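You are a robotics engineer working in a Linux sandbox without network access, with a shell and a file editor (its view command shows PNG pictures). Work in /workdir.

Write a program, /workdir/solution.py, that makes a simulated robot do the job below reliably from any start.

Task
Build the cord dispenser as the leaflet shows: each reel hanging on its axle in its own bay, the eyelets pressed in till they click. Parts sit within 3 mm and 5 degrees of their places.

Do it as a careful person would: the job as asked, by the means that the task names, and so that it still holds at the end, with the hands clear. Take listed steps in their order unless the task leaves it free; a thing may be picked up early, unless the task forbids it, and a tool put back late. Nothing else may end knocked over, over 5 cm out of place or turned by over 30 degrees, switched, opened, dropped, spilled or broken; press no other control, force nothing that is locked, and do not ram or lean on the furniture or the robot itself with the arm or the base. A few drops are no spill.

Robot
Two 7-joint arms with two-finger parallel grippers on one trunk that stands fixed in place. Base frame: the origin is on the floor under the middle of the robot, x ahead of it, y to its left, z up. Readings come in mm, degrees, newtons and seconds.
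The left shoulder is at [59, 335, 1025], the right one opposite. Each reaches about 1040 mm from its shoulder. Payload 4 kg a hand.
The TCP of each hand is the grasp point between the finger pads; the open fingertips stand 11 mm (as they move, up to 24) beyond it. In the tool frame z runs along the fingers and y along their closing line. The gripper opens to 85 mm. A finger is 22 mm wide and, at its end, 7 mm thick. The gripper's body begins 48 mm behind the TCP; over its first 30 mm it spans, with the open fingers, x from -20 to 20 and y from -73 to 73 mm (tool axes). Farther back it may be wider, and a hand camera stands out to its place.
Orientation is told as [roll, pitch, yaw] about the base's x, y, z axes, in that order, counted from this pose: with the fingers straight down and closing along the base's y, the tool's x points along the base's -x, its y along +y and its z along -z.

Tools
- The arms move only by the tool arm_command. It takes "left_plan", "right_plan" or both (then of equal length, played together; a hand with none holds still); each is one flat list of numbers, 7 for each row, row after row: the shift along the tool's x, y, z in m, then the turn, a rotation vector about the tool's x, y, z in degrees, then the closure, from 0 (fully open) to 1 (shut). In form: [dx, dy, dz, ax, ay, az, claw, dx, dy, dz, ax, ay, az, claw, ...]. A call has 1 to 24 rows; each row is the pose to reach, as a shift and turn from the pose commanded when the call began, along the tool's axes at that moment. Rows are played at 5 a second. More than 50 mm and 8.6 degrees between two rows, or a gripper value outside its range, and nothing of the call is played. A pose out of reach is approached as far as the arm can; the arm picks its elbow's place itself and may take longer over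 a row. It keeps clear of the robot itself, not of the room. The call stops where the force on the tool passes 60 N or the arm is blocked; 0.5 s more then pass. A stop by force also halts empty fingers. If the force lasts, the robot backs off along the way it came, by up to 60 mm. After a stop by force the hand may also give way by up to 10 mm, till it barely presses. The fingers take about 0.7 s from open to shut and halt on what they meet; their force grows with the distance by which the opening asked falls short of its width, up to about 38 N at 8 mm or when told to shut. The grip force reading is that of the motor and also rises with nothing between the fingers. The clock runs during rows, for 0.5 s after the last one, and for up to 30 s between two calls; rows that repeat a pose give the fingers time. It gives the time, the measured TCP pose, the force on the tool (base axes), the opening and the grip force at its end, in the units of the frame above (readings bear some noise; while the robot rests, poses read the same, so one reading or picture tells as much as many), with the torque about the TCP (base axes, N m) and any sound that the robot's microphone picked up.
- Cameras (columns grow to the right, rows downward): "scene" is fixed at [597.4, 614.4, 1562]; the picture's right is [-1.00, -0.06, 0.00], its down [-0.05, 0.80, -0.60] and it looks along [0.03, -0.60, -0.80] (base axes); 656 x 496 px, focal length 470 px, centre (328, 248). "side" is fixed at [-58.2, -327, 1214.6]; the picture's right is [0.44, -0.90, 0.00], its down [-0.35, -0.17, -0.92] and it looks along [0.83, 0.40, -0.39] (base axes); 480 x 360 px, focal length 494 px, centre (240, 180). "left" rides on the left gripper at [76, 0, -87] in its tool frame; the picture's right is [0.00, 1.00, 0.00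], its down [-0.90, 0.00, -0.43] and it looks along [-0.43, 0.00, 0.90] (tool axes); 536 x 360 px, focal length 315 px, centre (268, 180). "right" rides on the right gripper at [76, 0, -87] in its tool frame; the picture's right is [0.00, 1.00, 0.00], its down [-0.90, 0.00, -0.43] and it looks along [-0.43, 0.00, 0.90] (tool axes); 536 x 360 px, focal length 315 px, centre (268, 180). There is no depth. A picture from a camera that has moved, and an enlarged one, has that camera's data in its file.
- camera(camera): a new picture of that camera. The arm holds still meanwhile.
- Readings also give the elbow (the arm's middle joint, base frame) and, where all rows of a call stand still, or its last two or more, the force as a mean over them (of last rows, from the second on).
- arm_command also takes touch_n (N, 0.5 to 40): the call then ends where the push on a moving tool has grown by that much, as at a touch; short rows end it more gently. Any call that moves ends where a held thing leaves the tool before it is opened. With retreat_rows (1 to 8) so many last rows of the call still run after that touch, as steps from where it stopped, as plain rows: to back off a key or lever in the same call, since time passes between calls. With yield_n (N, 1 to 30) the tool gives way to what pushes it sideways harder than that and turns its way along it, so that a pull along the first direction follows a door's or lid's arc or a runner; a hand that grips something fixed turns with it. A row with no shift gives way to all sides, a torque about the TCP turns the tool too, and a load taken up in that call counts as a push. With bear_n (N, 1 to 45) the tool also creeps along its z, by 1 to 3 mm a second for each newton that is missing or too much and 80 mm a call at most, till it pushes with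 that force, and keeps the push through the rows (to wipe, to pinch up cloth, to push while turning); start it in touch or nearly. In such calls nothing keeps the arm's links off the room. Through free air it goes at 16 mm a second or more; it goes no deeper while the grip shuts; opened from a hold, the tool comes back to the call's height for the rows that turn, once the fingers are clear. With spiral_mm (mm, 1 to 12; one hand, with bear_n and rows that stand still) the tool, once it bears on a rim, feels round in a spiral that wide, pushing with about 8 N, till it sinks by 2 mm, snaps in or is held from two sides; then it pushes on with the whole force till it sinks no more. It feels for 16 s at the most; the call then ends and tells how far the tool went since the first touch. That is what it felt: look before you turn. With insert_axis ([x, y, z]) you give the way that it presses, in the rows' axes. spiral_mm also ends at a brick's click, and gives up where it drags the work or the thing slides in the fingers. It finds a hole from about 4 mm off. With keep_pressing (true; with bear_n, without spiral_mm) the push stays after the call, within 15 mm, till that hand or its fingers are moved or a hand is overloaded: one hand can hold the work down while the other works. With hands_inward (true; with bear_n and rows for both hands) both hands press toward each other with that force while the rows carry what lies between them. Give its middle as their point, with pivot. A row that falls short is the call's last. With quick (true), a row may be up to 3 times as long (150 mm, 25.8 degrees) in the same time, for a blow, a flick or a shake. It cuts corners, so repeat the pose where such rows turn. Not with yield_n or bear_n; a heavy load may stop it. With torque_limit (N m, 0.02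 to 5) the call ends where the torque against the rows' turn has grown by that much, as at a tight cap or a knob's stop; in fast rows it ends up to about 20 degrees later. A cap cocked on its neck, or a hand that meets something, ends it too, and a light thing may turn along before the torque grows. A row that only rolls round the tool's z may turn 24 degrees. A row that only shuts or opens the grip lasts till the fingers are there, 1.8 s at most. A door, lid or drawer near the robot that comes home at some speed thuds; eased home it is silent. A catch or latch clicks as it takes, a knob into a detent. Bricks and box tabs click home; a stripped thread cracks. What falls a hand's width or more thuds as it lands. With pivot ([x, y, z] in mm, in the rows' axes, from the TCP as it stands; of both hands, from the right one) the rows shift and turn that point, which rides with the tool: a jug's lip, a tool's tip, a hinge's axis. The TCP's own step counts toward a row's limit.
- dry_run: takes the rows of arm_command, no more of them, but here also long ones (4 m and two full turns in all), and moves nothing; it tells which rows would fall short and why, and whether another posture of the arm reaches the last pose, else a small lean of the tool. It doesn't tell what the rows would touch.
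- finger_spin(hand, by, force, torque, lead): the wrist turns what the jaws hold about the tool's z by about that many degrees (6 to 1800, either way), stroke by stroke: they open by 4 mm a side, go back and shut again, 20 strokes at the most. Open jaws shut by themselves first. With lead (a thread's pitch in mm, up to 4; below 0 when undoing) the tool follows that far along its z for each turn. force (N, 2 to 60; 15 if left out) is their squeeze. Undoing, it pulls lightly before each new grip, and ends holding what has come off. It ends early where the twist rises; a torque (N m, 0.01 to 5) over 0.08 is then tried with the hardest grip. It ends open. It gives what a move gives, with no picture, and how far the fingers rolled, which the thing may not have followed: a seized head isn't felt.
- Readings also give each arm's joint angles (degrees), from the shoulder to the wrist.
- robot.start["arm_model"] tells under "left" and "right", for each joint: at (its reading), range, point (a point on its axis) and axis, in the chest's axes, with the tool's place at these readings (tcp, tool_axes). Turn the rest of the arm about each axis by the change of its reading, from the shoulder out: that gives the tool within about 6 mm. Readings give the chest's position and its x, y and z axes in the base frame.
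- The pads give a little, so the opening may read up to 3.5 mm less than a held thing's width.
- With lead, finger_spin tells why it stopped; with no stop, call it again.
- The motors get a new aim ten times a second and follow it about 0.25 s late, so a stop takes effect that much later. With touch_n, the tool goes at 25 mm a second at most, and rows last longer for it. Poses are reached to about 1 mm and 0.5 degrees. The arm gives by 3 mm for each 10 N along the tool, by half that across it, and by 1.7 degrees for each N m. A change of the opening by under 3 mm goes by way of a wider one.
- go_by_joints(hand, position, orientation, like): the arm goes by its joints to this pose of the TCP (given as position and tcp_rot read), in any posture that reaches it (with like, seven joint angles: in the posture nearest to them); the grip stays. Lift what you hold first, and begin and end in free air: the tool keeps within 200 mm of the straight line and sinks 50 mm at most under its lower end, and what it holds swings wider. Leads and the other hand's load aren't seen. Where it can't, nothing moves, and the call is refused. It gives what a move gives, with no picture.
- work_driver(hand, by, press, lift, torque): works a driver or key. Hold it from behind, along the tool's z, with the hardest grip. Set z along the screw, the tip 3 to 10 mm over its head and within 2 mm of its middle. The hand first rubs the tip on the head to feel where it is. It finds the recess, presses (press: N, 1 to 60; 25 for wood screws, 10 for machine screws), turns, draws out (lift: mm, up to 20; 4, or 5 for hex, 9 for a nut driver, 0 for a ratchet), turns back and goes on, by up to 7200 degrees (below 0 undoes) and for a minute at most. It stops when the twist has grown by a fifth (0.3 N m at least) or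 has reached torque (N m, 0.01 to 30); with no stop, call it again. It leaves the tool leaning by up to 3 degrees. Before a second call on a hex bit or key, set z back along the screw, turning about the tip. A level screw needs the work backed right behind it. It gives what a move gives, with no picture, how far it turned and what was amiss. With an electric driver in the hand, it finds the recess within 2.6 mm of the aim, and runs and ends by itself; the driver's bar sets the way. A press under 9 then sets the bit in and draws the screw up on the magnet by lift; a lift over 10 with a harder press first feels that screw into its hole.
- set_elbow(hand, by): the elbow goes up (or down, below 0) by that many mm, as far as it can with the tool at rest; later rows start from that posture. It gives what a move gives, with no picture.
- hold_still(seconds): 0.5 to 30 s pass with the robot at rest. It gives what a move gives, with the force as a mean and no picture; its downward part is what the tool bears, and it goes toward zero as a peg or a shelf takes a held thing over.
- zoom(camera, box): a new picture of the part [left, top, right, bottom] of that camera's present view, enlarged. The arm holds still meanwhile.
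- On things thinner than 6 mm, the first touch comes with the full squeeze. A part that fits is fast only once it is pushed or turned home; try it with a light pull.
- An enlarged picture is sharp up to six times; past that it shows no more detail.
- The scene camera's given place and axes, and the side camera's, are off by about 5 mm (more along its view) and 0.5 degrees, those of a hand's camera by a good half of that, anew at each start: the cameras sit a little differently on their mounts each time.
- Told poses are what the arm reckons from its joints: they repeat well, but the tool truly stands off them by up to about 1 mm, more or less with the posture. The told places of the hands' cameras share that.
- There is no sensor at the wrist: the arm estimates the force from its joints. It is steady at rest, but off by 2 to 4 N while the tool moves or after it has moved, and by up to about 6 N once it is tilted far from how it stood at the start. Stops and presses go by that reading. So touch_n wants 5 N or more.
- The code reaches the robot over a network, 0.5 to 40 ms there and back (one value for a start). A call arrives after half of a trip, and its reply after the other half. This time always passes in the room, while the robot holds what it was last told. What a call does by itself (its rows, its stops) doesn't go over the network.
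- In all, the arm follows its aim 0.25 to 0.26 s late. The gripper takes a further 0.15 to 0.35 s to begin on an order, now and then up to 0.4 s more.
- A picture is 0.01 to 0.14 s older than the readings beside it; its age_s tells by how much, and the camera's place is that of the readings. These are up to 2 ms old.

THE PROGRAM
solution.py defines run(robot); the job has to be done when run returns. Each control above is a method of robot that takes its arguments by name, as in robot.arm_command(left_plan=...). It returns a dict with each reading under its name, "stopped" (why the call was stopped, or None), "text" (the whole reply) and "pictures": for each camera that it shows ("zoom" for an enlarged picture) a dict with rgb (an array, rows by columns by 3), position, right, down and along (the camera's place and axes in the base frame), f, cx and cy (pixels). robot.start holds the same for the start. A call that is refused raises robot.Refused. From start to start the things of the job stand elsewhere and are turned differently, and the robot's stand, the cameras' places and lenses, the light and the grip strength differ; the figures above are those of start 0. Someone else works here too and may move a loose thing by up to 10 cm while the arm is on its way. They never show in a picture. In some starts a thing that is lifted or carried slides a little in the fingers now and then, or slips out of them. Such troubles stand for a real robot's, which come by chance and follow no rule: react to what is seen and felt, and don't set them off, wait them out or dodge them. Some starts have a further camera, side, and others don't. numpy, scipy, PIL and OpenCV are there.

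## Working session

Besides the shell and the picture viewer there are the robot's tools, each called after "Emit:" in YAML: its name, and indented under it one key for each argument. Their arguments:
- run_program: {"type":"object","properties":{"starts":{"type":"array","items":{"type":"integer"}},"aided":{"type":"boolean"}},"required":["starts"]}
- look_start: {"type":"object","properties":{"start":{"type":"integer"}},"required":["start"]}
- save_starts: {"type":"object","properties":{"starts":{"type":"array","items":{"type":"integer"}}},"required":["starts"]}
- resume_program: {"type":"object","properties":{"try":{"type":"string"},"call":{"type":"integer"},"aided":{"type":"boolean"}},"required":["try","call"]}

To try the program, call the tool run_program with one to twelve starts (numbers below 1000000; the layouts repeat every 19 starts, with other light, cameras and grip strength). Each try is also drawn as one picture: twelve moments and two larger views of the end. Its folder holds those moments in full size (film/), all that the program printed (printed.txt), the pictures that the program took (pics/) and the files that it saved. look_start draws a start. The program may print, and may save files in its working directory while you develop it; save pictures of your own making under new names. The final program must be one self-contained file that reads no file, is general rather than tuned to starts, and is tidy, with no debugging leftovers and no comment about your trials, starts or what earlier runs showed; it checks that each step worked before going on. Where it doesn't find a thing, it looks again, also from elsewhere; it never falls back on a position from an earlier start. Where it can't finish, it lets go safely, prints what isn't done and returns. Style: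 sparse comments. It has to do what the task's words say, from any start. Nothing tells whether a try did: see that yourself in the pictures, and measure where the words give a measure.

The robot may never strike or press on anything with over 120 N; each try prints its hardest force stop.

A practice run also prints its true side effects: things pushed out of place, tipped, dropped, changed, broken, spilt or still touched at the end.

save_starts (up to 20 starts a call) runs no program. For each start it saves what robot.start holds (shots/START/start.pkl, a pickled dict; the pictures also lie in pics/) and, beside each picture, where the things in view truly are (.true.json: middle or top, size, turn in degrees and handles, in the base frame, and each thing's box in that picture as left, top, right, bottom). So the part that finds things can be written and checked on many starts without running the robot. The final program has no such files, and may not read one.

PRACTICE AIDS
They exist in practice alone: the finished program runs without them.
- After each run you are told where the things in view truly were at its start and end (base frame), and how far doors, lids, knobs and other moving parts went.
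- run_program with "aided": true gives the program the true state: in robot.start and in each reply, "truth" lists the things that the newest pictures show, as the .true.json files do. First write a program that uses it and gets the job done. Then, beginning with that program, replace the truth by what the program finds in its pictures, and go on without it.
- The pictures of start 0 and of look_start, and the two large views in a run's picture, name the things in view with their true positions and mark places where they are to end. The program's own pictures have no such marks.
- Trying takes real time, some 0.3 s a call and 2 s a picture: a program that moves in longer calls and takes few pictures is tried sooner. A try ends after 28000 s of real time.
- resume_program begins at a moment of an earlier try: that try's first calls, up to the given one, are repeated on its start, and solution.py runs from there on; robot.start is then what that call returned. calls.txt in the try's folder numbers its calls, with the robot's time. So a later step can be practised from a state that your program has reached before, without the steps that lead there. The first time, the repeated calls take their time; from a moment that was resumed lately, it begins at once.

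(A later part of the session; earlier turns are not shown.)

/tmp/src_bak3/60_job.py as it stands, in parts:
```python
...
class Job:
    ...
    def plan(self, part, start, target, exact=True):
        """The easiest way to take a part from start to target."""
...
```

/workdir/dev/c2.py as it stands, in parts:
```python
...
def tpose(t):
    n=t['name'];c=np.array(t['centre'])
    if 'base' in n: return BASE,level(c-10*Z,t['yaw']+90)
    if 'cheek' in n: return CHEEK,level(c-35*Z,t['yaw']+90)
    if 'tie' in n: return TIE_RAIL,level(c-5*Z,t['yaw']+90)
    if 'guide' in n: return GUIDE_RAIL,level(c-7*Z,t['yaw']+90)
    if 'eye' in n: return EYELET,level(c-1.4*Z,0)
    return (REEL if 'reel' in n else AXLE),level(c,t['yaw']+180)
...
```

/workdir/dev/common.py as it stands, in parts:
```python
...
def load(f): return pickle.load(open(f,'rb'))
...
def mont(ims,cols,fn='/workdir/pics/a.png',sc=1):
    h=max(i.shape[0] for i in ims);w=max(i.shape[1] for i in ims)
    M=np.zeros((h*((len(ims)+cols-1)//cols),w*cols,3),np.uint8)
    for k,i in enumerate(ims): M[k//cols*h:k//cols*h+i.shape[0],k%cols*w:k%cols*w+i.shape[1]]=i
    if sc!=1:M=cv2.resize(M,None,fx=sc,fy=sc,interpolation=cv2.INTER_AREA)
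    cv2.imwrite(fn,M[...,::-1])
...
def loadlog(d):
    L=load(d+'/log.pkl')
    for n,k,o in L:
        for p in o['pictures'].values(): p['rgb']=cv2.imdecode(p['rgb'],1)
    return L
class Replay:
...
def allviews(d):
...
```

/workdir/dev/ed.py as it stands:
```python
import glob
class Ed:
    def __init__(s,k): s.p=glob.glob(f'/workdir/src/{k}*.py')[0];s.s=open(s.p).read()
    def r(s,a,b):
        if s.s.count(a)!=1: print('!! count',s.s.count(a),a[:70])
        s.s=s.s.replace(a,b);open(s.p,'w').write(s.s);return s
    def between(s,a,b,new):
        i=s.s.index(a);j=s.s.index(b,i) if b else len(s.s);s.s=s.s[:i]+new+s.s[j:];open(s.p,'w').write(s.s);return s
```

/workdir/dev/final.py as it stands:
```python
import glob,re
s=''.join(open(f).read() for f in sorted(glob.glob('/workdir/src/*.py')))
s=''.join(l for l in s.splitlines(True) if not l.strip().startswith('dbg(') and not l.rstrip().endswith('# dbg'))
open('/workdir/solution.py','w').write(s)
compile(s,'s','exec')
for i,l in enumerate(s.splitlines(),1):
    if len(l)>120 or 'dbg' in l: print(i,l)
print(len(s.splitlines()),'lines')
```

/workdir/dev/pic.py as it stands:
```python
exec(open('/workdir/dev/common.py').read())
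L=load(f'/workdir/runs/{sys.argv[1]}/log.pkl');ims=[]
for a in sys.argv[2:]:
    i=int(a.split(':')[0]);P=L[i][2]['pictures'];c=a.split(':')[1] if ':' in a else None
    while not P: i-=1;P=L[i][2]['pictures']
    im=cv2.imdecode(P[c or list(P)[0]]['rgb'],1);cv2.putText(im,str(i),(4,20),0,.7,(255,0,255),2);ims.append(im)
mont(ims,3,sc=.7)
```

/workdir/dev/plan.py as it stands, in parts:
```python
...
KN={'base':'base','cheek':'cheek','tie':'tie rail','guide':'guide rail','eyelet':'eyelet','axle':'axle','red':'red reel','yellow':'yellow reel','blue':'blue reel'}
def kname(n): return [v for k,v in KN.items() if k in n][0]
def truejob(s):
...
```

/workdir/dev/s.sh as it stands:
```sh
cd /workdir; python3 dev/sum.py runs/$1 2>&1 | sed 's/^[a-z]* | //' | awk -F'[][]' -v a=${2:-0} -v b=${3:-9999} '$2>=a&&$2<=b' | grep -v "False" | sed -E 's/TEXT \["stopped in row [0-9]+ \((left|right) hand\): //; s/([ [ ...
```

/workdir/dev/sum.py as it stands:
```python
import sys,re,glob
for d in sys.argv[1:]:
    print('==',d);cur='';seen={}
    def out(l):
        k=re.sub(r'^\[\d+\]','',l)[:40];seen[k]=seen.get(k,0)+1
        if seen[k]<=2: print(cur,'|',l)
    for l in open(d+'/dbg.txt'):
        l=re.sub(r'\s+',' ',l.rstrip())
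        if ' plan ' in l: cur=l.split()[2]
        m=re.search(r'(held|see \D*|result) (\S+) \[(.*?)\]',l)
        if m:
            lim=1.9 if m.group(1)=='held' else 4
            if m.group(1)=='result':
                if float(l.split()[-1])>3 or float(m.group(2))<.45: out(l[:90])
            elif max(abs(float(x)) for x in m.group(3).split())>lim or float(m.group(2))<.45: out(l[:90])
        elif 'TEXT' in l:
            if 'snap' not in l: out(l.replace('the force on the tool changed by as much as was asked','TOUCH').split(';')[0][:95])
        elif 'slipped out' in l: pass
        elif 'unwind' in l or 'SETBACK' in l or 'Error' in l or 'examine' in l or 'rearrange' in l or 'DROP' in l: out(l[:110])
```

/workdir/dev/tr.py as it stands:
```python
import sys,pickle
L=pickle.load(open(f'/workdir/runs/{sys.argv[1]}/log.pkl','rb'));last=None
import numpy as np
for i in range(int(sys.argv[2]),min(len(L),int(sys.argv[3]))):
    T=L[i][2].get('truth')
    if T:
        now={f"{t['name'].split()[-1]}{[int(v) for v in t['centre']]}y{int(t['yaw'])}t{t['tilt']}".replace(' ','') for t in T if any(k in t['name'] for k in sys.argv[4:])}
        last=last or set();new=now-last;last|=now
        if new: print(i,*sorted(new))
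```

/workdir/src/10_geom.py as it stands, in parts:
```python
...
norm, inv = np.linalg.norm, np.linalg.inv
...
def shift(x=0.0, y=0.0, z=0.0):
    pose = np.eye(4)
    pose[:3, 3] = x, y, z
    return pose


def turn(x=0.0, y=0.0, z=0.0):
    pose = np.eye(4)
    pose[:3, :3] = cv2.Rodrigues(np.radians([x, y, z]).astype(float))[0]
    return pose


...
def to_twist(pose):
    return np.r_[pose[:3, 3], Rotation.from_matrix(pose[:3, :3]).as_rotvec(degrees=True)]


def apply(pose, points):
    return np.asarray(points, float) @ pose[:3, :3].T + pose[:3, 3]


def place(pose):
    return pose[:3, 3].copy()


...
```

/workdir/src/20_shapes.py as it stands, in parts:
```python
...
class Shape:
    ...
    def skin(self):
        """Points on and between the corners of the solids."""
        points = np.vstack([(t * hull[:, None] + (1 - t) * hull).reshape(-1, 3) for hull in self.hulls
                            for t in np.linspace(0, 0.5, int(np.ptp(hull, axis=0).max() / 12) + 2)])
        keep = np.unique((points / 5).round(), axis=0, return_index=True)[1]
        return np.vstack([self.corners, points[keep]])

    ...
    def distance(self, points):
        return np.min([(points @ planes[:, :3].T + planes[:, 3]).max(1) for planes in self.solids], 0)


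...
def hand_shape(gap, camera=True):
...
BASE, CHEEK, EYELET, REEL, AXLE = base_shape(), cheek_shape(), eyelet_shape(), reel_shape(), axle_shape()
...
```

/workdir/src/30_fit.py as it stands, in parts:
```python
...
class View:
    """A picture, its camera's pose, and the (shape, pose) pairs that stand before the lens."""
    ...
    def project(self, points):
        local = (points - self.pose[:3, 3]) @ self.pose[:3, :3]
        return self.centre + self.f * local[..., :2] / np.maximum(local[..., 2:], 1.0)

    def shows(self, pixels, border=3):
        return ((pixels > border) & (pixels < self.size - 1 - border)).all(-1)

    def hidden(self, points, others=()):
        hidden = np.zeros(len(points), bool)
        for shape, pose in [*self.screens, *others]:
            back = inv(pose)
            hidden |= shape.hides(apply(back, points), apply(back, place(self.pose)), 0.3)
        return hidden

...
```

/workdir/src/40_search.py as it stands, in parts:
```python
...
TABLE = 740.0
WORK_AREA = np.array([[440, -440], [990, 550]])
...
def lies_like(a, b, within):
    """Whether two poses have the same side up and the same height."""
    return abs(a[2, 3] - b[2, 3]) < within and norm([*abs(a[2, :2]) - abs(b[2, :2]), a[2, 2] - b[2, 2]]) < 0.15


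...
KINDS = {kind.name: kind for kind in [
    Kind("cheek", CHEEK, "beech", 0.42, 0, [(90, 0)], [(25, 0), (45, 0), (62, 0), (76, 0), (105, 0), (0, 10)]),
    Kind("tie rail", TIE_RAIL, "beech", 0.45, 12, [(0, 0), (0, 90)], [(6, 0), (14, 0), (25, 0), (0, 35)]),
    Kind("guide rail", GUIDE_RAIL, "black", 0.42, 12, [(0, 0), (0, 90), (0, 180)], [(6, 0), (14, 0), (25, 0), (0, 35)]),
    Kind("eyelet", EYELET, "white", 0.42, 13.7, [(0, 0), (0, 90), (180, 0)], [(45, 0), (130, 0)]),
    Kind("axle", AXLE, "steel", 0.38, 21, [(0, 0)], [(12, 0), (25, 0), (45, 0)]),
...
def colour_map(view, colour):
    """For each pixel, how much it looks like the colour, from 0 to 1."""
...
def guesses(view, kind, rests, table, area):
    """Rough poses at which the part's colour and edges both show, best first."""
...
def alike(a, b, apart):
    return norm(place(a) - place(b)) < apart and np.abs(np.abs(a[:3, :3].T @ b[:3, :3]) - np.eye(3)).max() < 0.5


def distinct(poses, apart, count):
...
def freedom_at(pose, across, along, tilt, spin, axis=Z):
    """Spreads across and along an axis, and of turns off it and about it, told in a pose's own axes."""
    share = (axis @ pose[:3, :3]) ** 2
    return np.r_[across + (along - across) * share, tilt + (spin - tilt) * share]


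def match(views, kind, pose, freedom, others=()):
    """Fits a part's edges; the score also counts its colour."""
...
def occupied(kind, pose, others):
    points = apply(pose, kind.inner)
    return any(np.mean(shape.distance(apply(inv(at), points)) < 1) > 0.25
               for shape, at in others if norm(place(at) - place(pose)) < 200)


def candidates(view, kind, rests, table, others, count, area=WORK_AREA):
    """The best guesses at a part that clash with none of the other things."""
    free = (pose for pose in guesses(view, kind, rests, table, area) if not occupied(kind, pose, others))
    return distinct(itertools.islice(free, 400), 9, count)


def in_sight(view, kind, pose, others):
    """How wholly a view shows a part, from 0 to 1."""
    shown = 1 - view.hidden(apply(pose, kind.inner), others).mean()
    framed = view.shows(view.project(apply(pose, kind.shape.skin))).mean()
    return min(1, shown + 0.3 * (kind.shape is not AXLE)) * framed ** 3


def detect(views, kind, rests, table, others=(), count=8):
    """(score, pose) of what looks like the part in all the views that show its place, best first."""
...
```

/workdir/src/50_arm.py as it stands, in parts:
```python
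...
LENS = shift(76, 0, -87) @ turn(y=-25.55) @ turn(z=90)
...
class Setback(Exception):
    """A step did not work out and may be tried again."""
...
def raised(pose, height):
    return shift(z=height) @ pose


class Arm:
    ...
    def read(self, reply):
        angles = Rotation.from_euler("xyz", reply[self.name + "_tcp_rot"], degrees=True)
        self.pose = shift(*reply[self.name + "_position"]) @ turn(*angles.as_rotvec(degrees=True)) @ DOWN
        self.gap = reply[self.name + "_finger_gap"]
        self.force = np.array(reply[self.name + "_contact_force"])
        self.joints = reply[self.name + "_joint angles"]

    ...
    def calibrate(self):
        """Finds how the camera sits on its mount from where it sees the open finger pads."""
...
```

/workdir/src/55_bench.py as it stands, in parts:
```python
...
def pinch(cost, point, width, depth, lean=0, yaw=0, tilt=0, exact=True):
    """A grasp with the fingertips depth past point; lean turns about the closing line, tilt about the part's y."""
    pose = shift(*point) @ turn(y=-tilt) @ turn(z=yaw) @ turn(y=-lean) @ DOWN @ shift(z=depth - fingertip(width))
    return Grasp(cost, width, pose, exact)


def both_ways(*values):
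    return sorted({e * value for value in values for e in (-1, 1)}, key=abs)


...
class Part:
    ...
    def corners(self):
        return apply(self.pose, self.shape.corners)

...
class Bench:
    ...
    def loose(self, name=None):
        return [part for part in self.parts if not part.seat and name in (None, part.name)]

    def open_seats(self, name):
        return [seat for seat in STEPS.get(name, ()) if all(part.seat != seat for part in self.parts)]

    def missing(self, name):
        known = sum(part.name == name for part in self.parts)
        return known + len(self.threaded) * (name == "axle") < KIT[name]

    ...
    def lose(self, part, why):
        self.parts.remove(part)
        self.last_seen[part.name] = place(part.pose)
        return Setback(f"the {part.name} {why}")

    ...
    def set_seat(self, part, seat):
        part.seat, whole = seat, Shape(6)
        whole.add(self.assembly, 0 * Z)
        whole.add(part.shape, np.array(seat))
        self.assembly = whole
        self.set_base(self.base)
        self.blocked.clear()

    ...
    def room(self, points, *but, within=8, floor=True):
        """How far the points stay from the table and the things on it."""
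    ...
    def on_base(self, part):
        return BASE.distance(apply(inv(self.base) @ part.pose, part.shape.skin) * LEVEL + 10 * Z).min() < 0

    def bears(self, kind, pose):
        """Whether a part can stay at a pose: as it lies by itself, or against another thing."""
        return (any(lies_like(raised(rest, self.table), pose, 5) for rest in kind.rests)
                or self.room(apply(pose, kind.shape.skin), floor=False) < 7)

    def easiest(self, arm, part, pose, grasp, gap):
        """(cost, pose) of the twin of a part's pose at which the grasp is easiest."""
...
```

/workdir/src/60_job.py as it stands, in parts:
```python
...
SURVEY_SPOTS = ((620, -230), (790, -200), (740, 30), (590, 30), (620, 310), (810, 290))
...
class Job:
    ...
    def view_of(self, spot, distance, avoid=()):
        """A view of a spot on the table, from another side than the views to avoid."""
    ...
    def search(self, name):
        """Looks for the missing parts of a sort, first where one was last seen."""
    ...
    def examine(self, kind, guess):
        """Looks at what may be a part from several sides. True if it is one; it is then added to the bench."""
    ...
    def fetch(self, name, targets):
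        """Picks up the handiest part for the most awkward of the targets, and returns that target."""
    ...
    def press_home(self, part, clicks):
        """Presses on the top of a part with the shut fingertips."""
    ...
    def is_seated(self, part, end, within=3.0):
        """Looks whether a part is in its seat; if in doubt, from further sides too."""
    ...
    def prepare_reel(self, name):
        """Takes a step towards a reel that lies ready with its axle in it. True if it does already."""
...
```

```bash
cd /workdir && cat dev/common.py dev/exam.py | cut -c1-200; sed -n 60,140p src/30_fit.py; sed -n '/^def eyelet/,/^$/p' src/20_shapes.py
```

```text
import os;os.environ["OPENBLAS_NUM_THREADS"]="1";os.environ["OMP_NUM_THREADS"]="1"
import glob,pickle,sys,time,os,json
for _f in sorted(glob.glob('/workdir/src/*.py')): exec(compile(open(_f).read(),_f,'exec'))
np.set_printoptions(precision=2,suppress=True,linewidth=160)
def load(f): return pickle.load(open(f,'rb'))
def tcp(o,n):
    T=shift(*o[n+'_position']);T[:3,:3]=Rotation.from_euler('xyz',o[n+'_tcp_rot'],degrees=True).as_matrix()@np.diag([-1.,1,-1]);return T
def overlay(view,items,others=(),sc=2):
    im=cv2.resize(view.rgb,None,fx=sc,fy=sc,interpolation=cv2.INTER_CUBIC)
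    for shape,pose in items:
        m=Match(view,shape,pose,1,others)
        if not len(m.local): continue
        _,a=m.misses(pose,0.2)
        for p,g in zip(m.pixels,a): cv2.circle(im,tuple(int(v) for v in ((p+.5)*sc-.5)*16),20,(0,255,0) if g>.4 else (255,0,0),-1,cv2.LINE_AA,4)
    return im
def mont(ims,cols,fn='/workdir/pics/a.png',sc=1):
    h=max(i.shape[0] for i in ims);w=max(i.shape[1] for i in ims)
    M=np.zeros((h*((len(ims)+cols-1)//cols),w*cols,3),np.uint8)
    for k,i in enumerate(ims): M[k//cols*h:k//cols*h+i.shape[0],k%cols*w:k%cols*w+i.shape[1]]=i
    if sc!=1:M=cv2.resize(M,None,fx=sc,fy=sc,interpolation=cv2.INTER_AREA)
    cv2.imwrite(fn,M[...,::-1])
def fit_dims(make,p,free,obs,freedom,it=5,fl=0.3):
    """obs: list of [views,pose,others]"""
    p=dict(p)
    for k in range(it):
        sh=make(**p);rows=[];rhs=[];W=[];n=len(free)+6*len(obs)
        alt=[make(**{**p,f:p[f]+1e-4}) for f in free]
        for i,o in enumerate(obs):
            o[1],sc=fit(o[0],sh,o[1],freedom,o[2])
            for v in o[0]:
                m=Match(v,sh,o[1],2.5,o[2]);miss,ag=m.misses(o[1],max(fl,1.0*.6**k))
                eye=apply(inv(o[1]),place(v.pose));J=np.zeros((len(miss),n));loc=m.local
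                for j,a in enumerate(alt):
                    q=a.edges(eye)[0];D=norm(loc[:,None]-q[None],axis=2);m.local=np.where(D.min(1)[:,None]<.01,q[D.argmin(1)],loc)
                    J[:,j]=m.drift(o[1])/m.scale/1e-4
                m.local=loc
                for j in range(6): J[:,len(free)+6*i+j]=m.drift(o[1]@NUDGES[j])/m.scale/.01
                rows.append(J);rhs.append(miss);W.append(ag*m.trust/.04)
        J=np.vstack(rows);r=np.concatenate(rhs);W=np.concatenate(W)
        H=(J.T*W)@J+np.diag(np.r_[np.ones(len(free)),np.tile(1/np.maximum(freedom,1e-3)**2,len(obs))])
        d=np.linalg.solve(H,(J.T*W)@r);sd=np.sqrt(np.diag(inv(H)))
        for j,f in enumerate(free):p[f]+=d[j]
        for i,o in enumerate(obs): o[1]=o[1]@from_twist(d[len(free)+6*i:][:6])
    print(', '.join(f'{f}={p[f]:.2f}({sd[j]:.2f})' for j,f in enumerate(free)),'rms',np.sqrt(W@np.minimum(r**2,9)/W.sum()))
    return p
def dbg(*a): print(*[round(float(x),2) if isinstance(x,float) else x for x in a])
def loadlog(d):
    L=load(d+'/log.pkl')
    for n,k,o in L:
        for p in o['pictures'].values(): p['rgb']=cv2.imdecode(p['rgb'],1)
    return L
class Replay:
    class Refused(Exception): pass
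    class End(BaseException): pass
    def __init__(s,d): s.log=loadlog(d);s.start=s.log[0][2];s.i=0
    def __getattr__(s,n):
        def f(**k):
            s.i+=1
            if s.i>=len(s.log) or s.log[s.i][0]!=n: raise s.End(f'{s.i} {n}')
            return s.log[s.i][2]
        return f
def rundir(k): return glob.glob(f'/workdir/runs/{int(k):03d}_*')[0]
def allviews(d):
    global dbg
    _d=dbg;dbg=lambda *a:None
    r=Replay(d if '/' in d else '/workdir/runs/'+d);A={n:Arm(r,n) for n in ('left','right')}
    for a in A.values(): a.calibrate()
    dbg=_d;V={}
    for i,(n,k,o) in enumerate(r.log):
        if 'right_position' in o:
            for a in A.values(): a.read(o)
        if n in('zoom','camera') and i>4 and k['camera'] in A:
            a=A[k['camera']];v=V[i]=a.view(list(o['pictures'].values())[0]);v.truth=o.get('truth');v.tool=a.pose;v.gap=a.gap
    return V
__name__='x'
import sys;A=sys.argv[1:];sys.argv=sys.argv[:1]
exec(open('/workdir/dev/plan.py').read())
V=allviews(A[0]);job=truejob(int(A[0].split('start')[1])%19);ims=[]
for l in open(f'runs/{A[0]}/dbg.txt'):
    m=re.match(r'\[(\d+)\] +(candidate|examine \D+) [\d.]+ \[(.*?)\]',l)
    if not m: continue
    if m.group(2)=='candidate': g=from_twist(np.array(m.group(3).split(),float));continue
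    if A[1:] and m.group(1) not in A[1:]: continue
    kind=KINDS[m.group(2)[8:]];e=int(m.group(1));W=[V[i] for i in sorted(V) if i<=e][-6 if kind.size.max()<100 else -3:];vs=iter(W)
    T={(t['name'],tuple(t['centre'])):t for v in W for t in v.truth if any(k in t['name'] for k in KN) and 'rest' not in t['name']}.values()
    job.bench.parts=[Part(KINDS[kname(t['name'])],tpose(t)[1]) for t in T if kname(t['name'])!='base' and not(kname(t['name'])==kind.name and norm(t['centre']-place(g))<45)]
    print(e,[(t['centre'],t['yaw'],t['tilt']) for t in T if kname(t['name'])==kind.name and norm(t['centre']-place(g))<80])
    job.view_of=lambda *a:next(vs);job.arm.look=lambda *a:next(vs)
    p=job.bench.parts[-1].pose if job.examine(kind,g) else from_twist(np.array(m.group(3).split(),float))
    ims+=[overlay(v,[(kind.shape,p)],job.bench.things(),sc=1) for v in W[len(W)//6::len(W)//3]]
mont(ims,3,sc=.7)
        local, tangents, trust = shape.edges(apply(inv(pose), eye))
        points = apply(pose, local)
        pixels = view.project(points)
        along = view.project(apply(pose, local + tangents)) - pixels
        scale = view.f / np.maximum((points - eye) @ view.pose[:3, 2], 1.0)
        keep = view.shows(pixels) & (norm(along, axis=1) > 0.25 * scale) & ~view.hidden(points, others)
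        self.view, self.local, self.pixels = view, local[keep], pixels[keep]
        self.trust, self.scale = trust[keep], scale[keep]
        along = unit(along[keep])
        self.across = np.column_stack([-along[:, 1], along[:, 0]])
        if keep.any():
            span = int(np.clip(reach * np.median(self.scale), 3, 110))
            self.offsets, strength = view.steps(self.pixels, along, span)
            self.merit = strength ** 2 / (strength ** 2 + 9) * np.sqrt(
                strength / np.maximum(strength.max(1, keepdims=True), 1e-6))

    def drift(self, pose):
        return ((self.view.project(apply(pose, self.local)) - self.pixels) * self.across).sum(1)

    def misses(self, pose, slack):
        """For each point, the way in mm to its likeliest step and how well that step agrees."""
        miss = (self.offsets - self.drift(pose)[:, None]) / self.scale[:, None]
        slack = np.maximum(slack, 0.8 / self.scale) + 0.5 * (1 - self.trust)
        agree = self.merit * np.exp(-0.5 * (miss / slack[:, None]) ** 2)
        best = agree.argmax(1)[:, None]
        return np.take_along_axis(miss, best, 1)[:, 0], np.take_along_axis(agree, best, 1)[:, 0]

    def slopes(self, pose):
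        moved = np.column_stack([self.drift(pose @ nudge) for nudge in NUDGES])
        return (moved - self.drift(pose)[:, None]) / (0.01 * self.scale[:, None])

    def votes(self, pose, twists, slack):
        """How well each of many small moves of the pose would agree with the steps."""
        bins = np.arange(-40, 41) * slack / 2
        misses = (self.offsets / self.scale[:, None])[..., None] - bins
        table = (self.merit[..., None] * np.exp(-0.5 * np.minimum((misses / slack) ** 2, 50))).max(1)
        index = np.clip(np.rint(self.slopes(pose) @ twists.T * 2 / slack) + 40, 0, 80).astype(int)
        return self.trust @ np.take_along_axis(table, index, 1)


NUDGES = [from_twist(row) for row in 0.01 * np.eye(6)]
SCATTER = np.vstack([np.zeros(6), np.random.default_rng(0).normal(size=(2500, 6))])


def rating(agree, trust, across):
    """How well edges agree, from 0 to 1: overall, and those of the direction that agrees least."""
    overall, angles = agree @ trust / (trust.sum() + 3), np.arange(8) * np.pi / 8
    weights = trust[:, None] * (across @ np.array([np.cos(angles), np.sin(angles)])) ** 8
    return np.sqrt(overall * np.min((agree @ weights + 1.5 * overall) / (weights.sum(0) + 1.5)))


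def fit(views, shape, pose, freedom, others=(), finest=0.2):
    """Moves a pose till the shape's edges lie on the pictures'. Returns it with a score from 0 to 1.

    freedom tells how far the pose may plausibly be off, along and about its own axes.
    """
    start, freedom = pose, np.maximum(freedom, 1e-4)
    stiffness = np.diag(1 / freedom ** 2)
    levers = np.sqrt((shape.points ** 2).sum(1).mean() - (shape.points ** 2).mean(0))
    spread = np.hypot(freedom[:3].max(), (np.radians(freedom[3:]) * levers).max())
    for stage, slack in enumerate(np.geomspace(max(spread / 3, 0.5), finest, 4)[[0, 0, 1, 2, 3]]):
        matches = [Match(view, shape, pose, 3 * slack if stage else 3 * spread, others) for view in views]
        matches = [m for m in matches if len(m.local) > 5]
        if not matches:
            return start, 0.0
        if stage == 0:
            votes = sum(m.votes(pose, SCATTER * freedom, slack) for m in matches)
            pose = pose @ from_twist(freedom * SCATTER[np.argmax(votes * (1 - 0.004 * (SCATTER ** 2).sum(1)))])
            continue
        trust = np.concatenate([m.trust for m in matches])
        noise = np.concatenate([np.hypot(slack, 0.5 / m.scale) for m in matches])
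        slopes = np.vstack([m.slopes(pose) for m in matches])
        for _ in range(4):
            miss, agree = (np.concatenate(c) for c in zip(*(m.misses(pose, slack) for m in matches)))
            weighted = slopes.T * (agree * trust / noise ** 2)
            pull = weighted @ miss - stiffness @ to_twist(inv(start) @ pose)
            pose = pose @ from_twist(np.linalg.solve(weighted @ slopes + stiffness, pull))
    return pose, rating(agree, trust, np.vstack([m.across for m in matches]))

def eyelet_shape():
    shape = Shape(2)
    shape.drum((0, 0, 5), Z, 9, 10, rims=(-1,))
    shape.drum((0, 0, 10.5), Z, 8.05, 1, rims=(1,), sides=False)
    shape.drum((0, 0, -3.5), Z, 5.5, 7, 0.6, rims=(-1,))
    shape.drum((0, 0, -7.8), Z, 4, 1.6, rims=(), sides=False)
    shape.spacing = 1
    shape.circle(11 * Z, Z, 2.5)
    return shape
```

```bash
cd /workdir && nproc && sed -n 1,18p dev/plan.py | cut -c1-200; cat dev/c2.py | cut -c1-200; cat > dev/mkset.py <<'E'
exec(open('/workdir/dev/common.py').read())
from multiprocessing import Pool
def one(d):
    V=allviews(d);out=[];cnt=Counter();world={}
    for i,v in V.items():
        if not v.truth or v.gap<80 or v.f>400: continue
        for t in v.truth:
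            c=np.array(t['centre']);n=t['name']
            odd={'cord eyelet':min(abs(c[2]-755),abs(c[2]-793))>2.5 or t['tilt']>8,'steel axle':min(abs(c[2]-761),abs(c[2]-804),abs(c[2]-775))>2.5,'side cheek':t['tilt']>10}.get(n, n.endswith(' reel') and min(abs(c[2]-776),abs(c[2]-803))>2.5)
            px=v.project(c)
            if odd and v.shows(px,25) and not v.hidden(c[None])[0] and norm(c-place(v.pose))>250:
                key=(n,tuple((c/8).round()));cnt[key]+=1
                if cnt[key]<=4: out.append((d.split('/')[-1],i,t,v.truth,dict(rgb=v.rgb,f=v.f,cx=v.centre[0]+.5,cy=v.centre[1]+.5),v.pose,v.tool,v.cast))
    return out
with Pool(4) as p: S=sum(p.map(one,sorted(glob.glob('/workdir/runs/01[57]_*'))),[])
pickle.dump(S,open('/tmp/odd.pkl','wb'));print(Counter(s[2]['name'] for s in S))
E
timeout 580 python3 dev/mkset.py 2>&1 | tail -3
```

```text
2
__name__='x'
exec(open('/workdir/dev/c2.py').read())
KN={'base':'base','cheek':'cheek','tie':'tie rail','guide':'guide rail','eyelet':'eyelet','axle':'axle','red':'red reel','yellow':'yellow reel','blue':'blue reel'}
def kname(n): return [v for k,v in KN.items() if k in n][0]
def truejob(s):
    st=load(f'shots/{s}/start.pkl');T={}
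    for f in glob.glob(f'shots/{s}/pics/*.true.json'):
        t=json.load(open(f));t=t if isinstance(t,list) else t['things']
        for x in t: T[x['name'],tuple(x['centre'])]=x
    class R: start=st
    job=Job(R)
    for x in T.values():
        n=kname(x['name'])
        if n=='base': job.bench.base=tpose(x)[1]
        else: job.bench.add(KINDS[n],tpose(x)[1])
    return job
def dry(job):
    out=[]
exec(open('/workdir/dev/common.py').read())
def tpose(t):
    n=t['name'];c=np.array(t['centre'])
    if 'base' in n: return BASE,level(c-10*Z,t['yaw']+90)
    if 'cheek' in n: return CHEEK,level(c-35*Z,t['yaw']+90)
    if 'tie' in n: return TIE_RAIL,level(c-5*Z,t['yaw']+90)
    if 'guide' in n: return GUIDE_RAIL,level(c-7*Z,t['yaw']+90)
    if 'eye' in n: return EYELET,level(c-1.4*Z,0)
    return (REEL if 'reel' in n else AXLE),level(c,t['yaw']+180)
NAMES={id(BASE):'base',id(CHEEK):'cheek',id(TIE_RAIL):'tie',id(GUIDE_RAIL):'guide',id(EYELET):'eye',id(REEL):'reel',id(AXLE):'axle'}
if __name__=='__main__':
  _d=dbg;cal=[];res={};ALL={}
  def dbg(*a):
    if len(a)==4: cal.append(a[1])
    if len(a)==2: print(round(a[1],2),end=' ')
  for s in (1,2,3,6,8,11,12,16):
    r=Replay(f'runs/006_start{s}');run(r);ALL[s]=(VIEWS,r.start['truth'])
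    per={}
    for t in r.start['truth']:
        sh,P=tpose(t)
        for v in VIEWS:
            c=apply(P,sh.corners)
            if v.shows(v.project(c)).all() and not v.hidden(c).any() and norm(place(P)-place(v.pose))<420:
                Q,sc=fit([v],sh,P,(2,2,2,.3,.3,1) if sh in(BASE,CHEEK,TIE_RAIL,GUIDE_RAIL) else (2,2,1,0,0,1));res.setdefault(NAMES[id(sh)],[]).append(np.r_[to_twist(inv(P)@Q),sc])
                if sh in(CHEEK,BASE):per.setdefault(0,[]).append(place(Q)-place(P))
    print(s,cal[-2],np.mean(per[0],0),np.std(per[0],0))
  print();print(np.mean(cal,0),np.std(cal,0))
  for k,v in res.items(): v=np.array(v);print(k,len(v),v.mean(0),v.std(0),v[:,6].min())
  pickle.dump({s:([(v.rgb,v.pose,v.screens[0][1],v.cast) for v in vs],t) for s,(vs,t) in ALL.items()},open('dev/survey.pkl','wb'))
Still running in the background as job /tmp/bash_jobs.1000/51a77e736e61 (pid 5882).
```

```bash
cd /workdir && tail -2 /tmp/bash_jobs.1000/51a77e736e61/stdout | cut -c1-200; ls -la /tmp/odd.pkl; free -g | head -2; du -sh runs/017_start118/log.pkl runs; df -h /workdir | tail -1; pgrep -a python | head
```

```text
  for k,v in res.items(): v=np.array(v);print(k,len(v),v.mean(0),v.std(0),v[:,6].min())
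  pickle.dump({s:([(v.rgb,v.pose,v.screens[0][1],v.cast) for v in vs],t) for s,(vs,t) in ALL.items()},open('dev/survey.pkl','wb'))
               total        used        free      shared  buff/cache   available
Mem:               3           0           3           0           0           3
256M	runs/017_start118/log.pkl
5.7G	runs
/dev/vda        252G  7.6G   74G  10% /
```

```bash
cd /workdir && cat > dev/mkset.py <<'E'
exec(open('/workdir/dev/common.py').read())
dbg=lambda *a:None
def dec(o):
    for p in o['pictures'].values(): p['rgb']=cv2.imdecode(p['rgb'],1)
def one(d):
    r=Replay.__new__(Replay);r.log=load(d+'/log.pkl');r.i=0;r.start=r.log[0][2]
    for k in range(5): dec(r.log[k][2])
    A={n:Arm(r,n) for n in ('left','right')}
    for a in A.values(): a.calibrate()
    out=[];cnt=Counter();T0=r.start['truth']
    for i,(n,k,o) in enumerate(r.log):
        if 'right_position' in o:
            for a in A.values(): a.read(o)
        if n!='camera' or i<5 or A[k['camera']].gap<80: continue
        a=A[k['camera']];p=o['pictures'][a.name];cam=a.pose@LENS@a.mount_error
        for t in o['truth']:
            c=np.array(t['centre']);n=t['name']
            odd={'cord eyelet':min(abs(c[2]-755),abs(c[2]-793))>2.5 or t['tilt']>8,'steel axle':min(abs(c[2]-761),abs(c[2]-804),abs(c[2]-775))>2.5,'side cheek':t['tilt']>10}.get(n, n.endswith(' reel') and min(abs(c[2]-776),abs(c[2]-803))>2.5)
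            l=apply(inv(cam),c);px=l[:2]/l[2]*p['f']
            if odd and abs(px[0])<240 and -155<px[1]<50 and l[2]>240:
                key=(n,tuple((c/8).round()));cnt[key]+=1
                if cnt[key]<=3: out.append((d.split('/')[-1],i,t,o['truth'],p,cam,a.pose,a.cast))
    return out
S=sum(map(one,sorted(glob.glob('/workdir/runs/01[57]_*'))),[])
pickle.dump(S,open('/tmp/odd.pkl','wb'));print(Counter(s[2]['name'] for s in S))
E
time timeout 500 python3 dev/mkset.py 2>&1 | tail -3
cat > dev/odd.py <<'E'
__name__='x'
import sys;A=sys.argv[1:];sys.argv=sys.argv[:1]
exec(open('/workdir/dev/plan.py').read())
S=load('/tmp/odd.pkl')
def mkview(s): return View({**s[4],'rgb':cv2.imdecode(s[4]['rgb'],1)},s[5],[(hand_shape(85,False),s[6])],s[7])
def mkbench(s):
    b=truejob(int(s[0].split('start')[1])%19).bench;b.parts=[]
    for t in s[3]:
        if t['centre']!=s[2]['centre'] and any(k in t['name'] for k in KN) and not any(k in t['name'] for k in('rest','block','cradle')):
            if 'base' in t['name']: b.base=tpose(t)[1]
            else: b.parts.append(Part(KINDS[kname(t['name'])],tpose(t)[1]))
    return b
if A:
    ims=[]
    for s in S:
        if A[0] not in s[2]['name']: continue
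        v=mkview(s);kind=KINDS[kname(s[2]['name'])];c=np.array(s[2]['centre']);x,y=v.project(c).astype(int);R=int(A[1])
        crop=lambda im:cv2.resize(cv2.copyMakeBorder(im,R,R,R,R,0)[y:y+2*R,x:x+2*R],(72,72))
        ims.append(np.vstack([crop(v.rgb),crop(np.dstack([(colour_map(v,kind.colour)*255).astype(np.uint8)]*3))]))
    mont(ims[::int(A[2])][:64],16)
E
timeout 300 python3 dev/odd.py eyelet 30 2 2>&1 | tail
```

```text
Counter({'cord eyelet': 102, 'steel axle': 100, 'red reel': 20, 'yellow reel': 19, 'blue reel': 15, 'side cheek': 12})
real	0m31.823s
user	0m27.538s
sys	0m2.187s
```

View /workdir/pics/a.png

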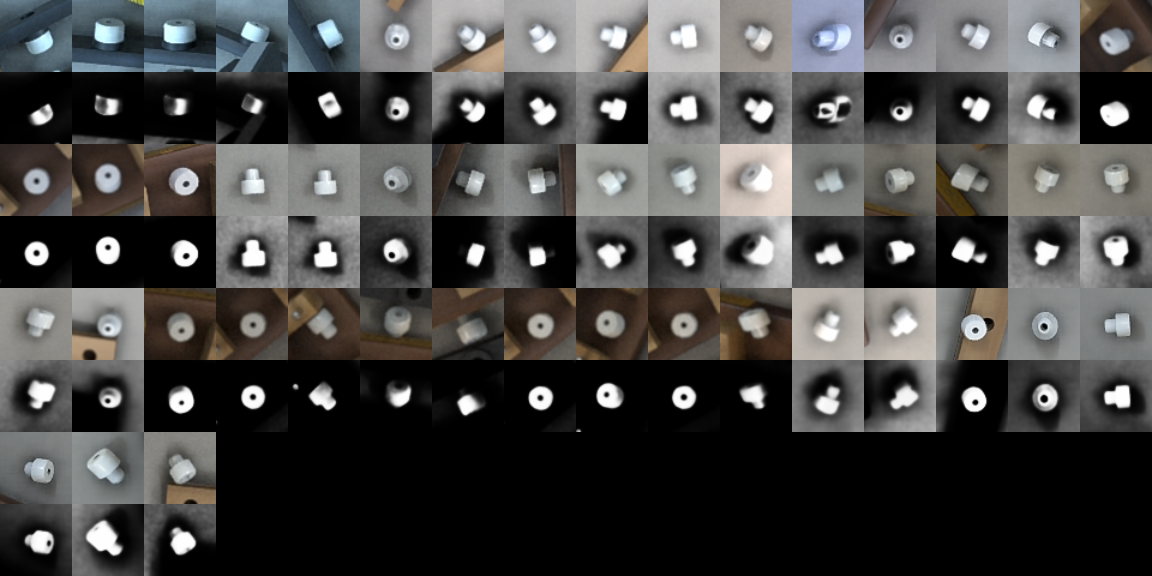

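```bash
cd /workdir && cat > dev/odd2.py <<'E'
import sys;B=sys.argv[1:];sys.argv=sys.argv[:1]
exec(open('/workdir/dev/odd.py').read())
dbg=lambda *a:None
S=[s for s in S if B[0] in s[2]['name']];print(Counter((round(s[2]['centre'][2]),s[2]['tilt']) for s in S))
ok=0;t0=time.time();S=S[::int(B[1])];fp=0
for s in S:
    v=mkview(s);kind=KINDS[kname(s[2]['name'])];c=np.array(s[2]['centre']);b=mkbench(s)
    job=Job.__new__(Job);job.bench=b;seen=[];job.view_of=lambda *a:v
    b.missing=lambda n:True
    def ex(k,p):
        seen.append(norm(v.project(apply(p,k.inner).mean(0))-v.project(c)));return False
    job.examine=ex;SURVEY_SPOTS=[0]
    with contextlib.suppress(Setback): job.search(kind.name)
    hit=[i for i,d in enumerate(seen) if d<22];ok+=bool(hit);fp+=len(seen)-bool(hit)
    if not hit: print(s[0],s[1],c.round(),s[2]['tilt'],len(seen))
print(ok,'of',len(S),'fp',fp,(time.time()-t0)/len(S))
E
timeout 580 python3 dev/odd2.py eyelet 3 2>&1 | tail -30
```

```text
(no output)
```

```bash
cd /workdir && timeout 200 python3 -u -m cProfile -s cumtime dev/odd2.py eyelet 34 2>&1 | head -24 | cut -c1-420
```

```text
Counter({(749, 90): 40, (748, 64): 18, (770, 0): 16, (750, 180): 12, (758, 90): 3, (755, 90): 3, (753, 90): 3, (769, 92): 3, (769, 90): 2, (750, 0): 1, (764, 0): 1})
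3 of 3 fp 2 18.965092817942303
         9977881 function calls (9961621 primitive calls) in 57.848 seconds

   Ordered by: cumulative time

   ncalls  tottime  percall  cumtime  percall filename:lineno(function)
    405/1    0.011    0.000   57.852   57.852 {built-in method builtins.exec}
        1    0.004    0.004   57.852   57.852 odd2.py:1(<module>)
        3    0.000    0.000   56.569   18.856 60_job.py:122(search)
        6    0.003    0.000   56.554    9.426 40_search.py:273(detect)
        6    0.010    0.002   53.203    8.867 40_search.py:260(candidates)
        6    3.716    0.619   50.916    8.486 40_search.py:161(guesses)
    65792    5.037    0.000   27.481    0.000 40_search.py:104(sample)
     7589    0.182    0.000   21.587    0.003 {built-in method builtins.sum}
    62816    3.531    0.000   21.280    0.000 40_search.py:181(<genexpr>)
    83857   11.470    0.000   11.470    0.000 30_fit.py:21(project)
   496945    8.671    0.000    8.671    0.000 {method 'reduce' of 'numpy.ufunc' objects}
     7778    1.121    0.000    8.063    0.001 20_shapes.py:68(edges)
    66130    2.538    0.000    7.373    0.000 30_fit.py:25(shows)
    18368    3.662    0.000    5.695    0.000 20_shapes.py:83(hides)
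    66286    0.091    0.000    4.836    0.000 {method 'all' of 'numpy.ndarray' objects}
    67800    0.053    0.000    4.749    0.000 _methods.py:66(_all)
     1958    0.065    0.000    3.909    0.002 30_fit.py:28(hidden)
```

```bash
cd /workdir && python3 - <<'E' 2>&1 | tail
exec(open('dev/ed.py').read())
e=Ed(40)
e.r('[(0, 0), (0, 90), (180, 0)], [(45, 0), (130, 0)]','[(0, 0), (0, 64), (0, 90), (180, 0)], [(130, 0)]')
e.r('height - apply(turn(*angles), self.shape.corners)[:, 2].min()','height - apply(turn(*angles), self.shape.skin)[:, 2].min()')
e.r('max(0, table - apply(pose, self.shape.corners)[:, 2].min())','max(0, table - apply(pose, self.shape.skin)[:, 2].min())')
e.r('inner[shape.distance(inner) < -2][:28]','inner[(shape.distance(inner) < -2) & ((inner[:, 2] > 0) | (shape is not EYELET))][:28]')
e.r('''        if colour == "steel":
            ridge = ndimage.white_tophat(colours[..., 2], int(12 * view.f / (view.pose[2, 3] - TABLE)) + 2)
''','''        if width := {"steel": 12, "white": 26}.get(colour):
            ridge = ndimage.white_tophat(colours[..., 2], int(width * view.f / (view.pose[2, 3] - TABLE)) + 2)
''')
e=Ed(60)
e.between('''    def search(self, name):''','''    def examine(''','''    def sightings(self, kind):
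        """Yields poses at which a part may lie, looking first where one was last seen."""
        bench, views = self.bench, []
        spots = [bench.last_seen[kind.name]] * 2 if kind.name in bench.last_seen else []
        for spot in [*spots, *sorted(SURVEY_SPOTS, key=lambda spot: norm(spots[0][:2] - spot) if spots else 0)]:
            views.append(self.view_of(spot, 290, views))
            view, things = views[-1:], bench.things()
            seats = [raised(bench.base @ shift(*seat), 2) for seat in bench.open_seats(kind.name)]
            yield from (seat for seat in seats if match(view, kind, seat, np.full(6, 1.5), things)[1] > kind.good)
            for rests in (kind.rests, kind.odd_rests):
                for score, pose in detect(view, kind, rests, bench.table, things)[:4]:
                    if score > 0.65 * kind.good and bench.bears(kind, pose):
                        yield pose

    def search(self, name):
        """Looks for the missing parts of a sort, and returns the loose ones."""
        bench, examined = self.bench, []
        for pose in self.sightings(KINDS[name]) if bench.missing(name) else ():
            if all(norm(place(pose) - other) > 25 for other in examined):
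                examined.append(place(pose))
                dbg(' candidate', 0.5, to_twist(pose))
                if self.examine(KINDS[name], pose) and not bench.missing(name):
                    break
        if not bench.loose(name):
            raise Setback(f"no {name} is to be found")
        return bench.loose(name)

''')
e.r('''            self.search(name)
            parts = self.bench.loose(name)
''','''            parts = self.search(name) if attempt else self.bench.loose(name)
''').r('''        for _ in range(5):
            parts = self.search''','''        for attempt in range(5):
            parts = self.search''')
e.r('''        self.search(name)
        reel, threaded = bench.loose(name)[0], name in bench.threaded
''','''        reel, threaded = self.search(name)[0], name in bench.threaded
''')
e.r('''            self.fetch("axle", [reel.pose])
''','''            self.search("axle")
            self.fetch("axle", [reel.pose])
''')
E
python3 - <<'E' 2>&1 | tail
exec(open('/workdir/dev/common.py').read())
for k in KINDS.values(): print(k.name,k.shape.skin.min(0)-k.shape.corners.min(0),k.shape.skin.max(0)-k.shape.corners.max(0),[round(float(r[2,3]),1) for r in k.rests])
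E
sh dev/s.sh 017_start116 170 260 | head -12; sh dev/s.sh 017_start129 128 200 | head -8; timeout 100 python3 dev/pic.py 017_start116 182 2>&1 | tail -3; cp pics/a.png /tmp/p1.png;  timeout 100 python3 dev/pic.py 017_start129 133 140 2>&1 | tail -3; python3 -c "
import cv2,numpy as np
a=cv2.imread('/tmp/p1.png');b=cv2.imread('pics/a.png');cv2.imwrite('pics/a.png',np.hstack([a[:,:375],b[:,:750]]))"
```

```text
cheek [ 0.  0. -0.] [0. 0. 0.] [0.0, 9.0]
tie rail [-0.  0.  0.] [0. 0. 0.] [12.0, -0.3, 10.6]
guide rail [-0.  0.  0.] [0. 0. 0.] [12.0, -0.3, 10.6, 14.0]
eyelet [0. 0. 0.] [0. 0. 0.] [13.7, 8.6, 8.1, 9.0, 11.0]
axle [0. 0. 0.] [0. 0. 0.] [21.0, 4.9]
red reel [ 0. -0.  0.] [0. 0. 0.] [36.0, 28.0, 23.0]
yellow reel [ 0. -0.  0.] [0. 0. 0.] [36.0, 28.0, 23.0]
blue reel [ 0. -0.  0.] [0. 0. 0.] [36.0, 28.0, 23.0]
[172] DROP guide rail [658 42 808]
[182] examine guide rail 0.73 [ 657 42 754 -179 11 0. ] True
[182] ! the guide rail cannot be grasped where it lies
[190] examine guide rail 0.78 [ 657 42 754 -179 11 0. ] True
[190] ! the guide rail cannot be grasped where it lies
[198] examine guide rail 0.79 [ 657 42 754 -179 11 0. ] True
[206] examine guide rail 0.78 [ 657 42 754 -179 11 0. ] True
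[214] examine guide rail 0.78 [ 657 42 754 -179 11 0. ] True
[222] examine guide rail 0.78 [ 657 42 754 -179 11 0. ] True
[230] examine guide rail 0.78 [ 657 42 754 -179 11 0. ] True
[238] examine guide rail 0.79 [ 657 42 754 -179 11 0. ] True
[246] examine guide rail 0.79 [ 657 42 754 -179 11 0. ] True
[130] DROP tie rail [778 44 844]
[139] examine tie rail 0.62 [861 43 739 0. -0. 0.28] True
[139] ! the tie rail cannot be grasped where it lies
[147] examine tie rail 0.6 [861 43 739 0. -0. 0.32] True
[147] ! the tie rail cannot be grasped where it lies
[155] examine tie rail 0.61 [861 43 739 0. -0. 0.29] True
[163] examine tie rail 0.59 [861 43 739 0. -0. 0.3 ] True
[171] examine tie rail 0.6 [861 42 739 0. -0. 0.36] True
```

View /workdir/pics/a.png

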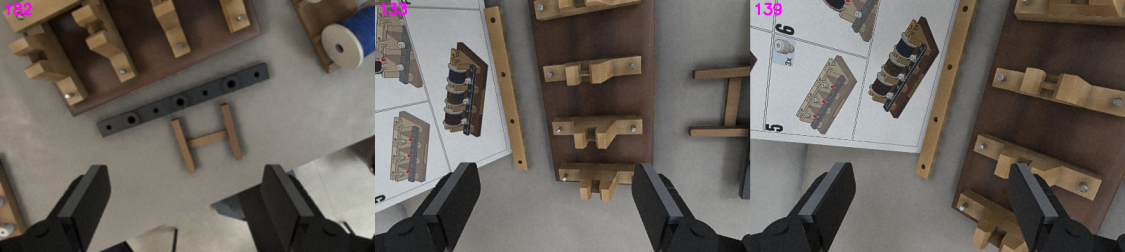

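```bash
cd /workdir && timeout 100 python3 dev/tr.py 017_start116 176 183 guide; python3 - <<'E' 2>&1 | tail
exec(open('dev/ed.py').read())
e=Ed(40)
e.r('for height in (12, 22)]','for height in (12, 22, 36, 50)]')
e.between('def candidates(','def in_sight(','''def candidates(view, kind, rests, table, others, count, area=WORK_AREA):
    """The best guesses at a part that suit the other things, if any are given."""
    poses = (pose for pose in guesses(view, kind, rests, table, area)[:3000]
             if not others or can_lie(kind, pose, table, others))
    return distinct(poses, 9, count)


''')
e.between('def occupied(','def candidates(','''def occupied(kind, pose, others):
    points = apply(pose, kind.inner)
    return any(np.mean(shape.distance(apply(inv(at), points)) < 1) > 0.25
               for shape, at in others if norm(place(at) - place(pose)) < 200)


def clearance(points, others, within):
    """How far the points stay from the other things, up to within."""
    for shape, at in others:
        local = apply(inv(at), points)
        near = ((local > shape.corners.min(0) - max(within, 0)) & (local < shape.corners.max(0) + max(within, 0))).all(1)
        within = shape.distance(local[near]).min(initial=within) if near.any() else within
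    return within


def can_lie(kind, pose, table, others):
    """Whether a part can stay at a pose: as it lies by itself, or against another thing."""
    return not occupied(kind, pose, others) and (any(lies_like(shift(z=table) @ rest, pose, 5) for rest in kind.rests)
                                                 or clearance(apply(pose, kind.shape.skin), others, 8) < 7)


''')
e.between('def distinct(','def freedom_at(','''def distinct(poses, apart, count):
    kept = []
    for pose in poses:
        near = [other for other in kept if norm(place(pose) - place(other)) < 2.5 * apart]
        if len(near) < 4 and not any(alike(pose, other, apart) for other in near):
            kept.append(pose)
        if len(kept) == count:
            break
    return kept


''')
e=Ed(55)
e.between('    def room(self','    def on_base(','''    def room(self, points, *but, within=8, floor=True):
        """How far the points stay from the table and the things on it."""
        within = min(points[:, 2].min() - self.table, within) if floor else within
        return clearance(points[points[:, 2] < self.table + 130], self.things(*but), within)

''')
e.between('    def bears(','    def easiest(','')
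e.r('''        for tilt in both_ways(0, 25, 90, 147):
''','''        for tilt in both_ways(0, 25, 90, 147, 180):
''')
e.r('''                        exact=False)


def eyelet''','''                        exact=False)
    for y, lean, tilt in itertools.product(both_ways(110), both_ways(25, 35), both_ways(8, 15)):
        yield pinch(10, (0, y, 5), 23, 2 - abs(lean) / 6, lean, 90, tilt, False)


def eyelet''')
e.r('''                      for x in (5, 18) for roll in both_ways(57, 112)
                      if np.cos(np.radians(roll)) > part.pose[2, 2] + 0.3]
''','''                      for x in (5, 18) for roll in both_ways(57, 112, 180)
                      if np.cos(np.radians(roll)) > part.pose[2, 2] - 0.1]
''')
e=Ed(60)
e.r('if score > 0.65 * kind.good and bench.bears(kind, pose):','if score > 0.65 * kind.good:')
e.r(', bench.bears(kind, pose))',', can_lie(kind, pose, bench.table, bench.things()))')
e.r('or occupied(kind, pose, bench.things()) or not bench.bears(kind, pose):','or not can_lie(kind, pose, bench.table, bench.things()):')
e.between('''        elif KINDS[name].shape is REEL and not self.prepare_reel(name):''','''        seats = [bench.base @ shift(*seat) for seat in bench.open_seats(name)]
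        if not self.held''','''        elif not self.prepare(self.search(name)[-1]):
            return None
''')
e.r('''    def prepare_reel(self, name):
        """Takes a step towards a reel that lies ready with its axle in it. True if it does already."""
        bench = self.bench
        reel, threaded = self.search(name)[0], name in bench.threaded
''','''    def prepare_reel(self, reel):
        """Takes a step towards a reel that lies ready with its axle in it. True if it does already."""
        bench, threaded = self.bench, reel.name in self.bench.threaded
''').r('bench.last_seen.pop(name, None)','bench.last_seen.pop(reel.name, None)')
e.r('''    def advance(self''','''    def prepare(self, part):
        """Does what a part needs before it is fetched. True if it is to be fetched now."""
        for seat in self.bench.open_seats(part.name) if part.shape is EYELET else ():
            if norm(place(part.pose) - apply(self.bench.base, seat)) < 5 and part.pose[2, 2] > 0.9:
                self.press_home(part, self.arm.clicks)
                if not self.is_seated(part, shift(*seat)):
                    raise self.bench.lose(part, "has not gone home")
                self.bench.set_seat(part, seat)
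                return False
        return part.shape is not REEL or self.prepare_reel(part)

    def advance(self''')
E
python3 dev/final.py; timeout 560 python3 -u dev/odd2.py eyelet 3 2>&1 | tail -22 | cut -c1-150
```

```text
176 rail[657,43,747]y-97t0
699         near = ((local > shape.corners.min(0) - max(within, 0)) & (local < shape.corners.max(0) + max(within, 0))).all(1)
1725 lines
Counter({(749, 90): 40, (748, 64): 18, (770, 0): 16, (750, 180): 12, (758, 90): 3, (755, 90): 3, (753, 90): 3, (769, 92): 3, (769, 90): 2, (750, 0): 1
015_start20 633 [680.  27. 753.] 90 2
015_start20 796 [680.  27. 753.] 90 2
32 of 34 fp 42 9.776744029101204
```

```bash
cd /workdir && python3 - <<'E' 2>&1 | tail
exec(open('dev/ed.py').read())
Ed(40).r('''        local = apply(inv(at), points)
        near = ((local > shape.corners.min(0) - max(within, 0)) & (local < shape.corners.max(0) + max(within, 0))).all(1)
        within = shape.distance(local[near]).min(initial=within) if near.any() else within
''','''        local = apply(inv(at), points)
        local = local[((local > shape.corners.min(0) - within) & (local < shape.corners.max(0) + within)).all(1)]
        if len(local):
            within = min(within, shape.distance(local).min())
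''')
s=open('dev/common.py').read()
s=s.replace("def loadlog(d):\n    L=load(d+'/log.pkl')\n","def loadlog(d):\n    L=load(d+'/log.pkl')[:int(os.environ.get('N',9999))]\n")
open('dev/common.py','w').write(s)
E
N=200 timeout 500 python3 dev/exam.py 017_start116 182 190 2>&1 | tail -12 | cut -c1-250
```

```text
182 [([657.0, 43.0, 747.0], -97.0, 0)]
   trials [(np.float64(0.58), np.float64(1.0)), (np.float64(0.58), np.float64(1.0)), (np.float64(0.73), np.float64(-1.0)), (np.float64(0.73), np.float64(-1.0)), (np.float64(0.73), np.float64(-1.0)), (np.float64(0.73), np.float64(-1.0))]
   trials [(np.float64(0.73), np.float64(-1.0)), (np.float64(0.73), np.float64(-1.0)), (np.float64(0.73), np.float64(-1.0))]
   trials [(np.float64(0.73), np.float64(-1.0))]
 examine guide rail 0.73 [ 657.01   42.03  754.   -179.65   11.25    0.  ] True
190 [([657.0, 43.0, 747.0], -97.0, 0)]
   trials [(np.float64(0.62), np.float64(1.0)), (np.float64(0.62), np.float64(1.0)), (np.float64(0.62), np.float64(1.0)), (np.float64(0.77), np.float64(-1.0)), (np.float64(0.77), np.float64(-1.0)), (np.float64(0.77), np.float64(-1.0))]
   trials [(np.float64(0.77), np.float64(-1.0)), (np.float64(0.77), np.float64(-1.0)), (np.float64(0.77), np.float64(-1.0))]
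   trials [(np.float64(0.77), np.float64(-1.0))]
 examine guide rail 0.77 [ 657.23   42.31  754.   -179.65   11.3     0.  ] True
```

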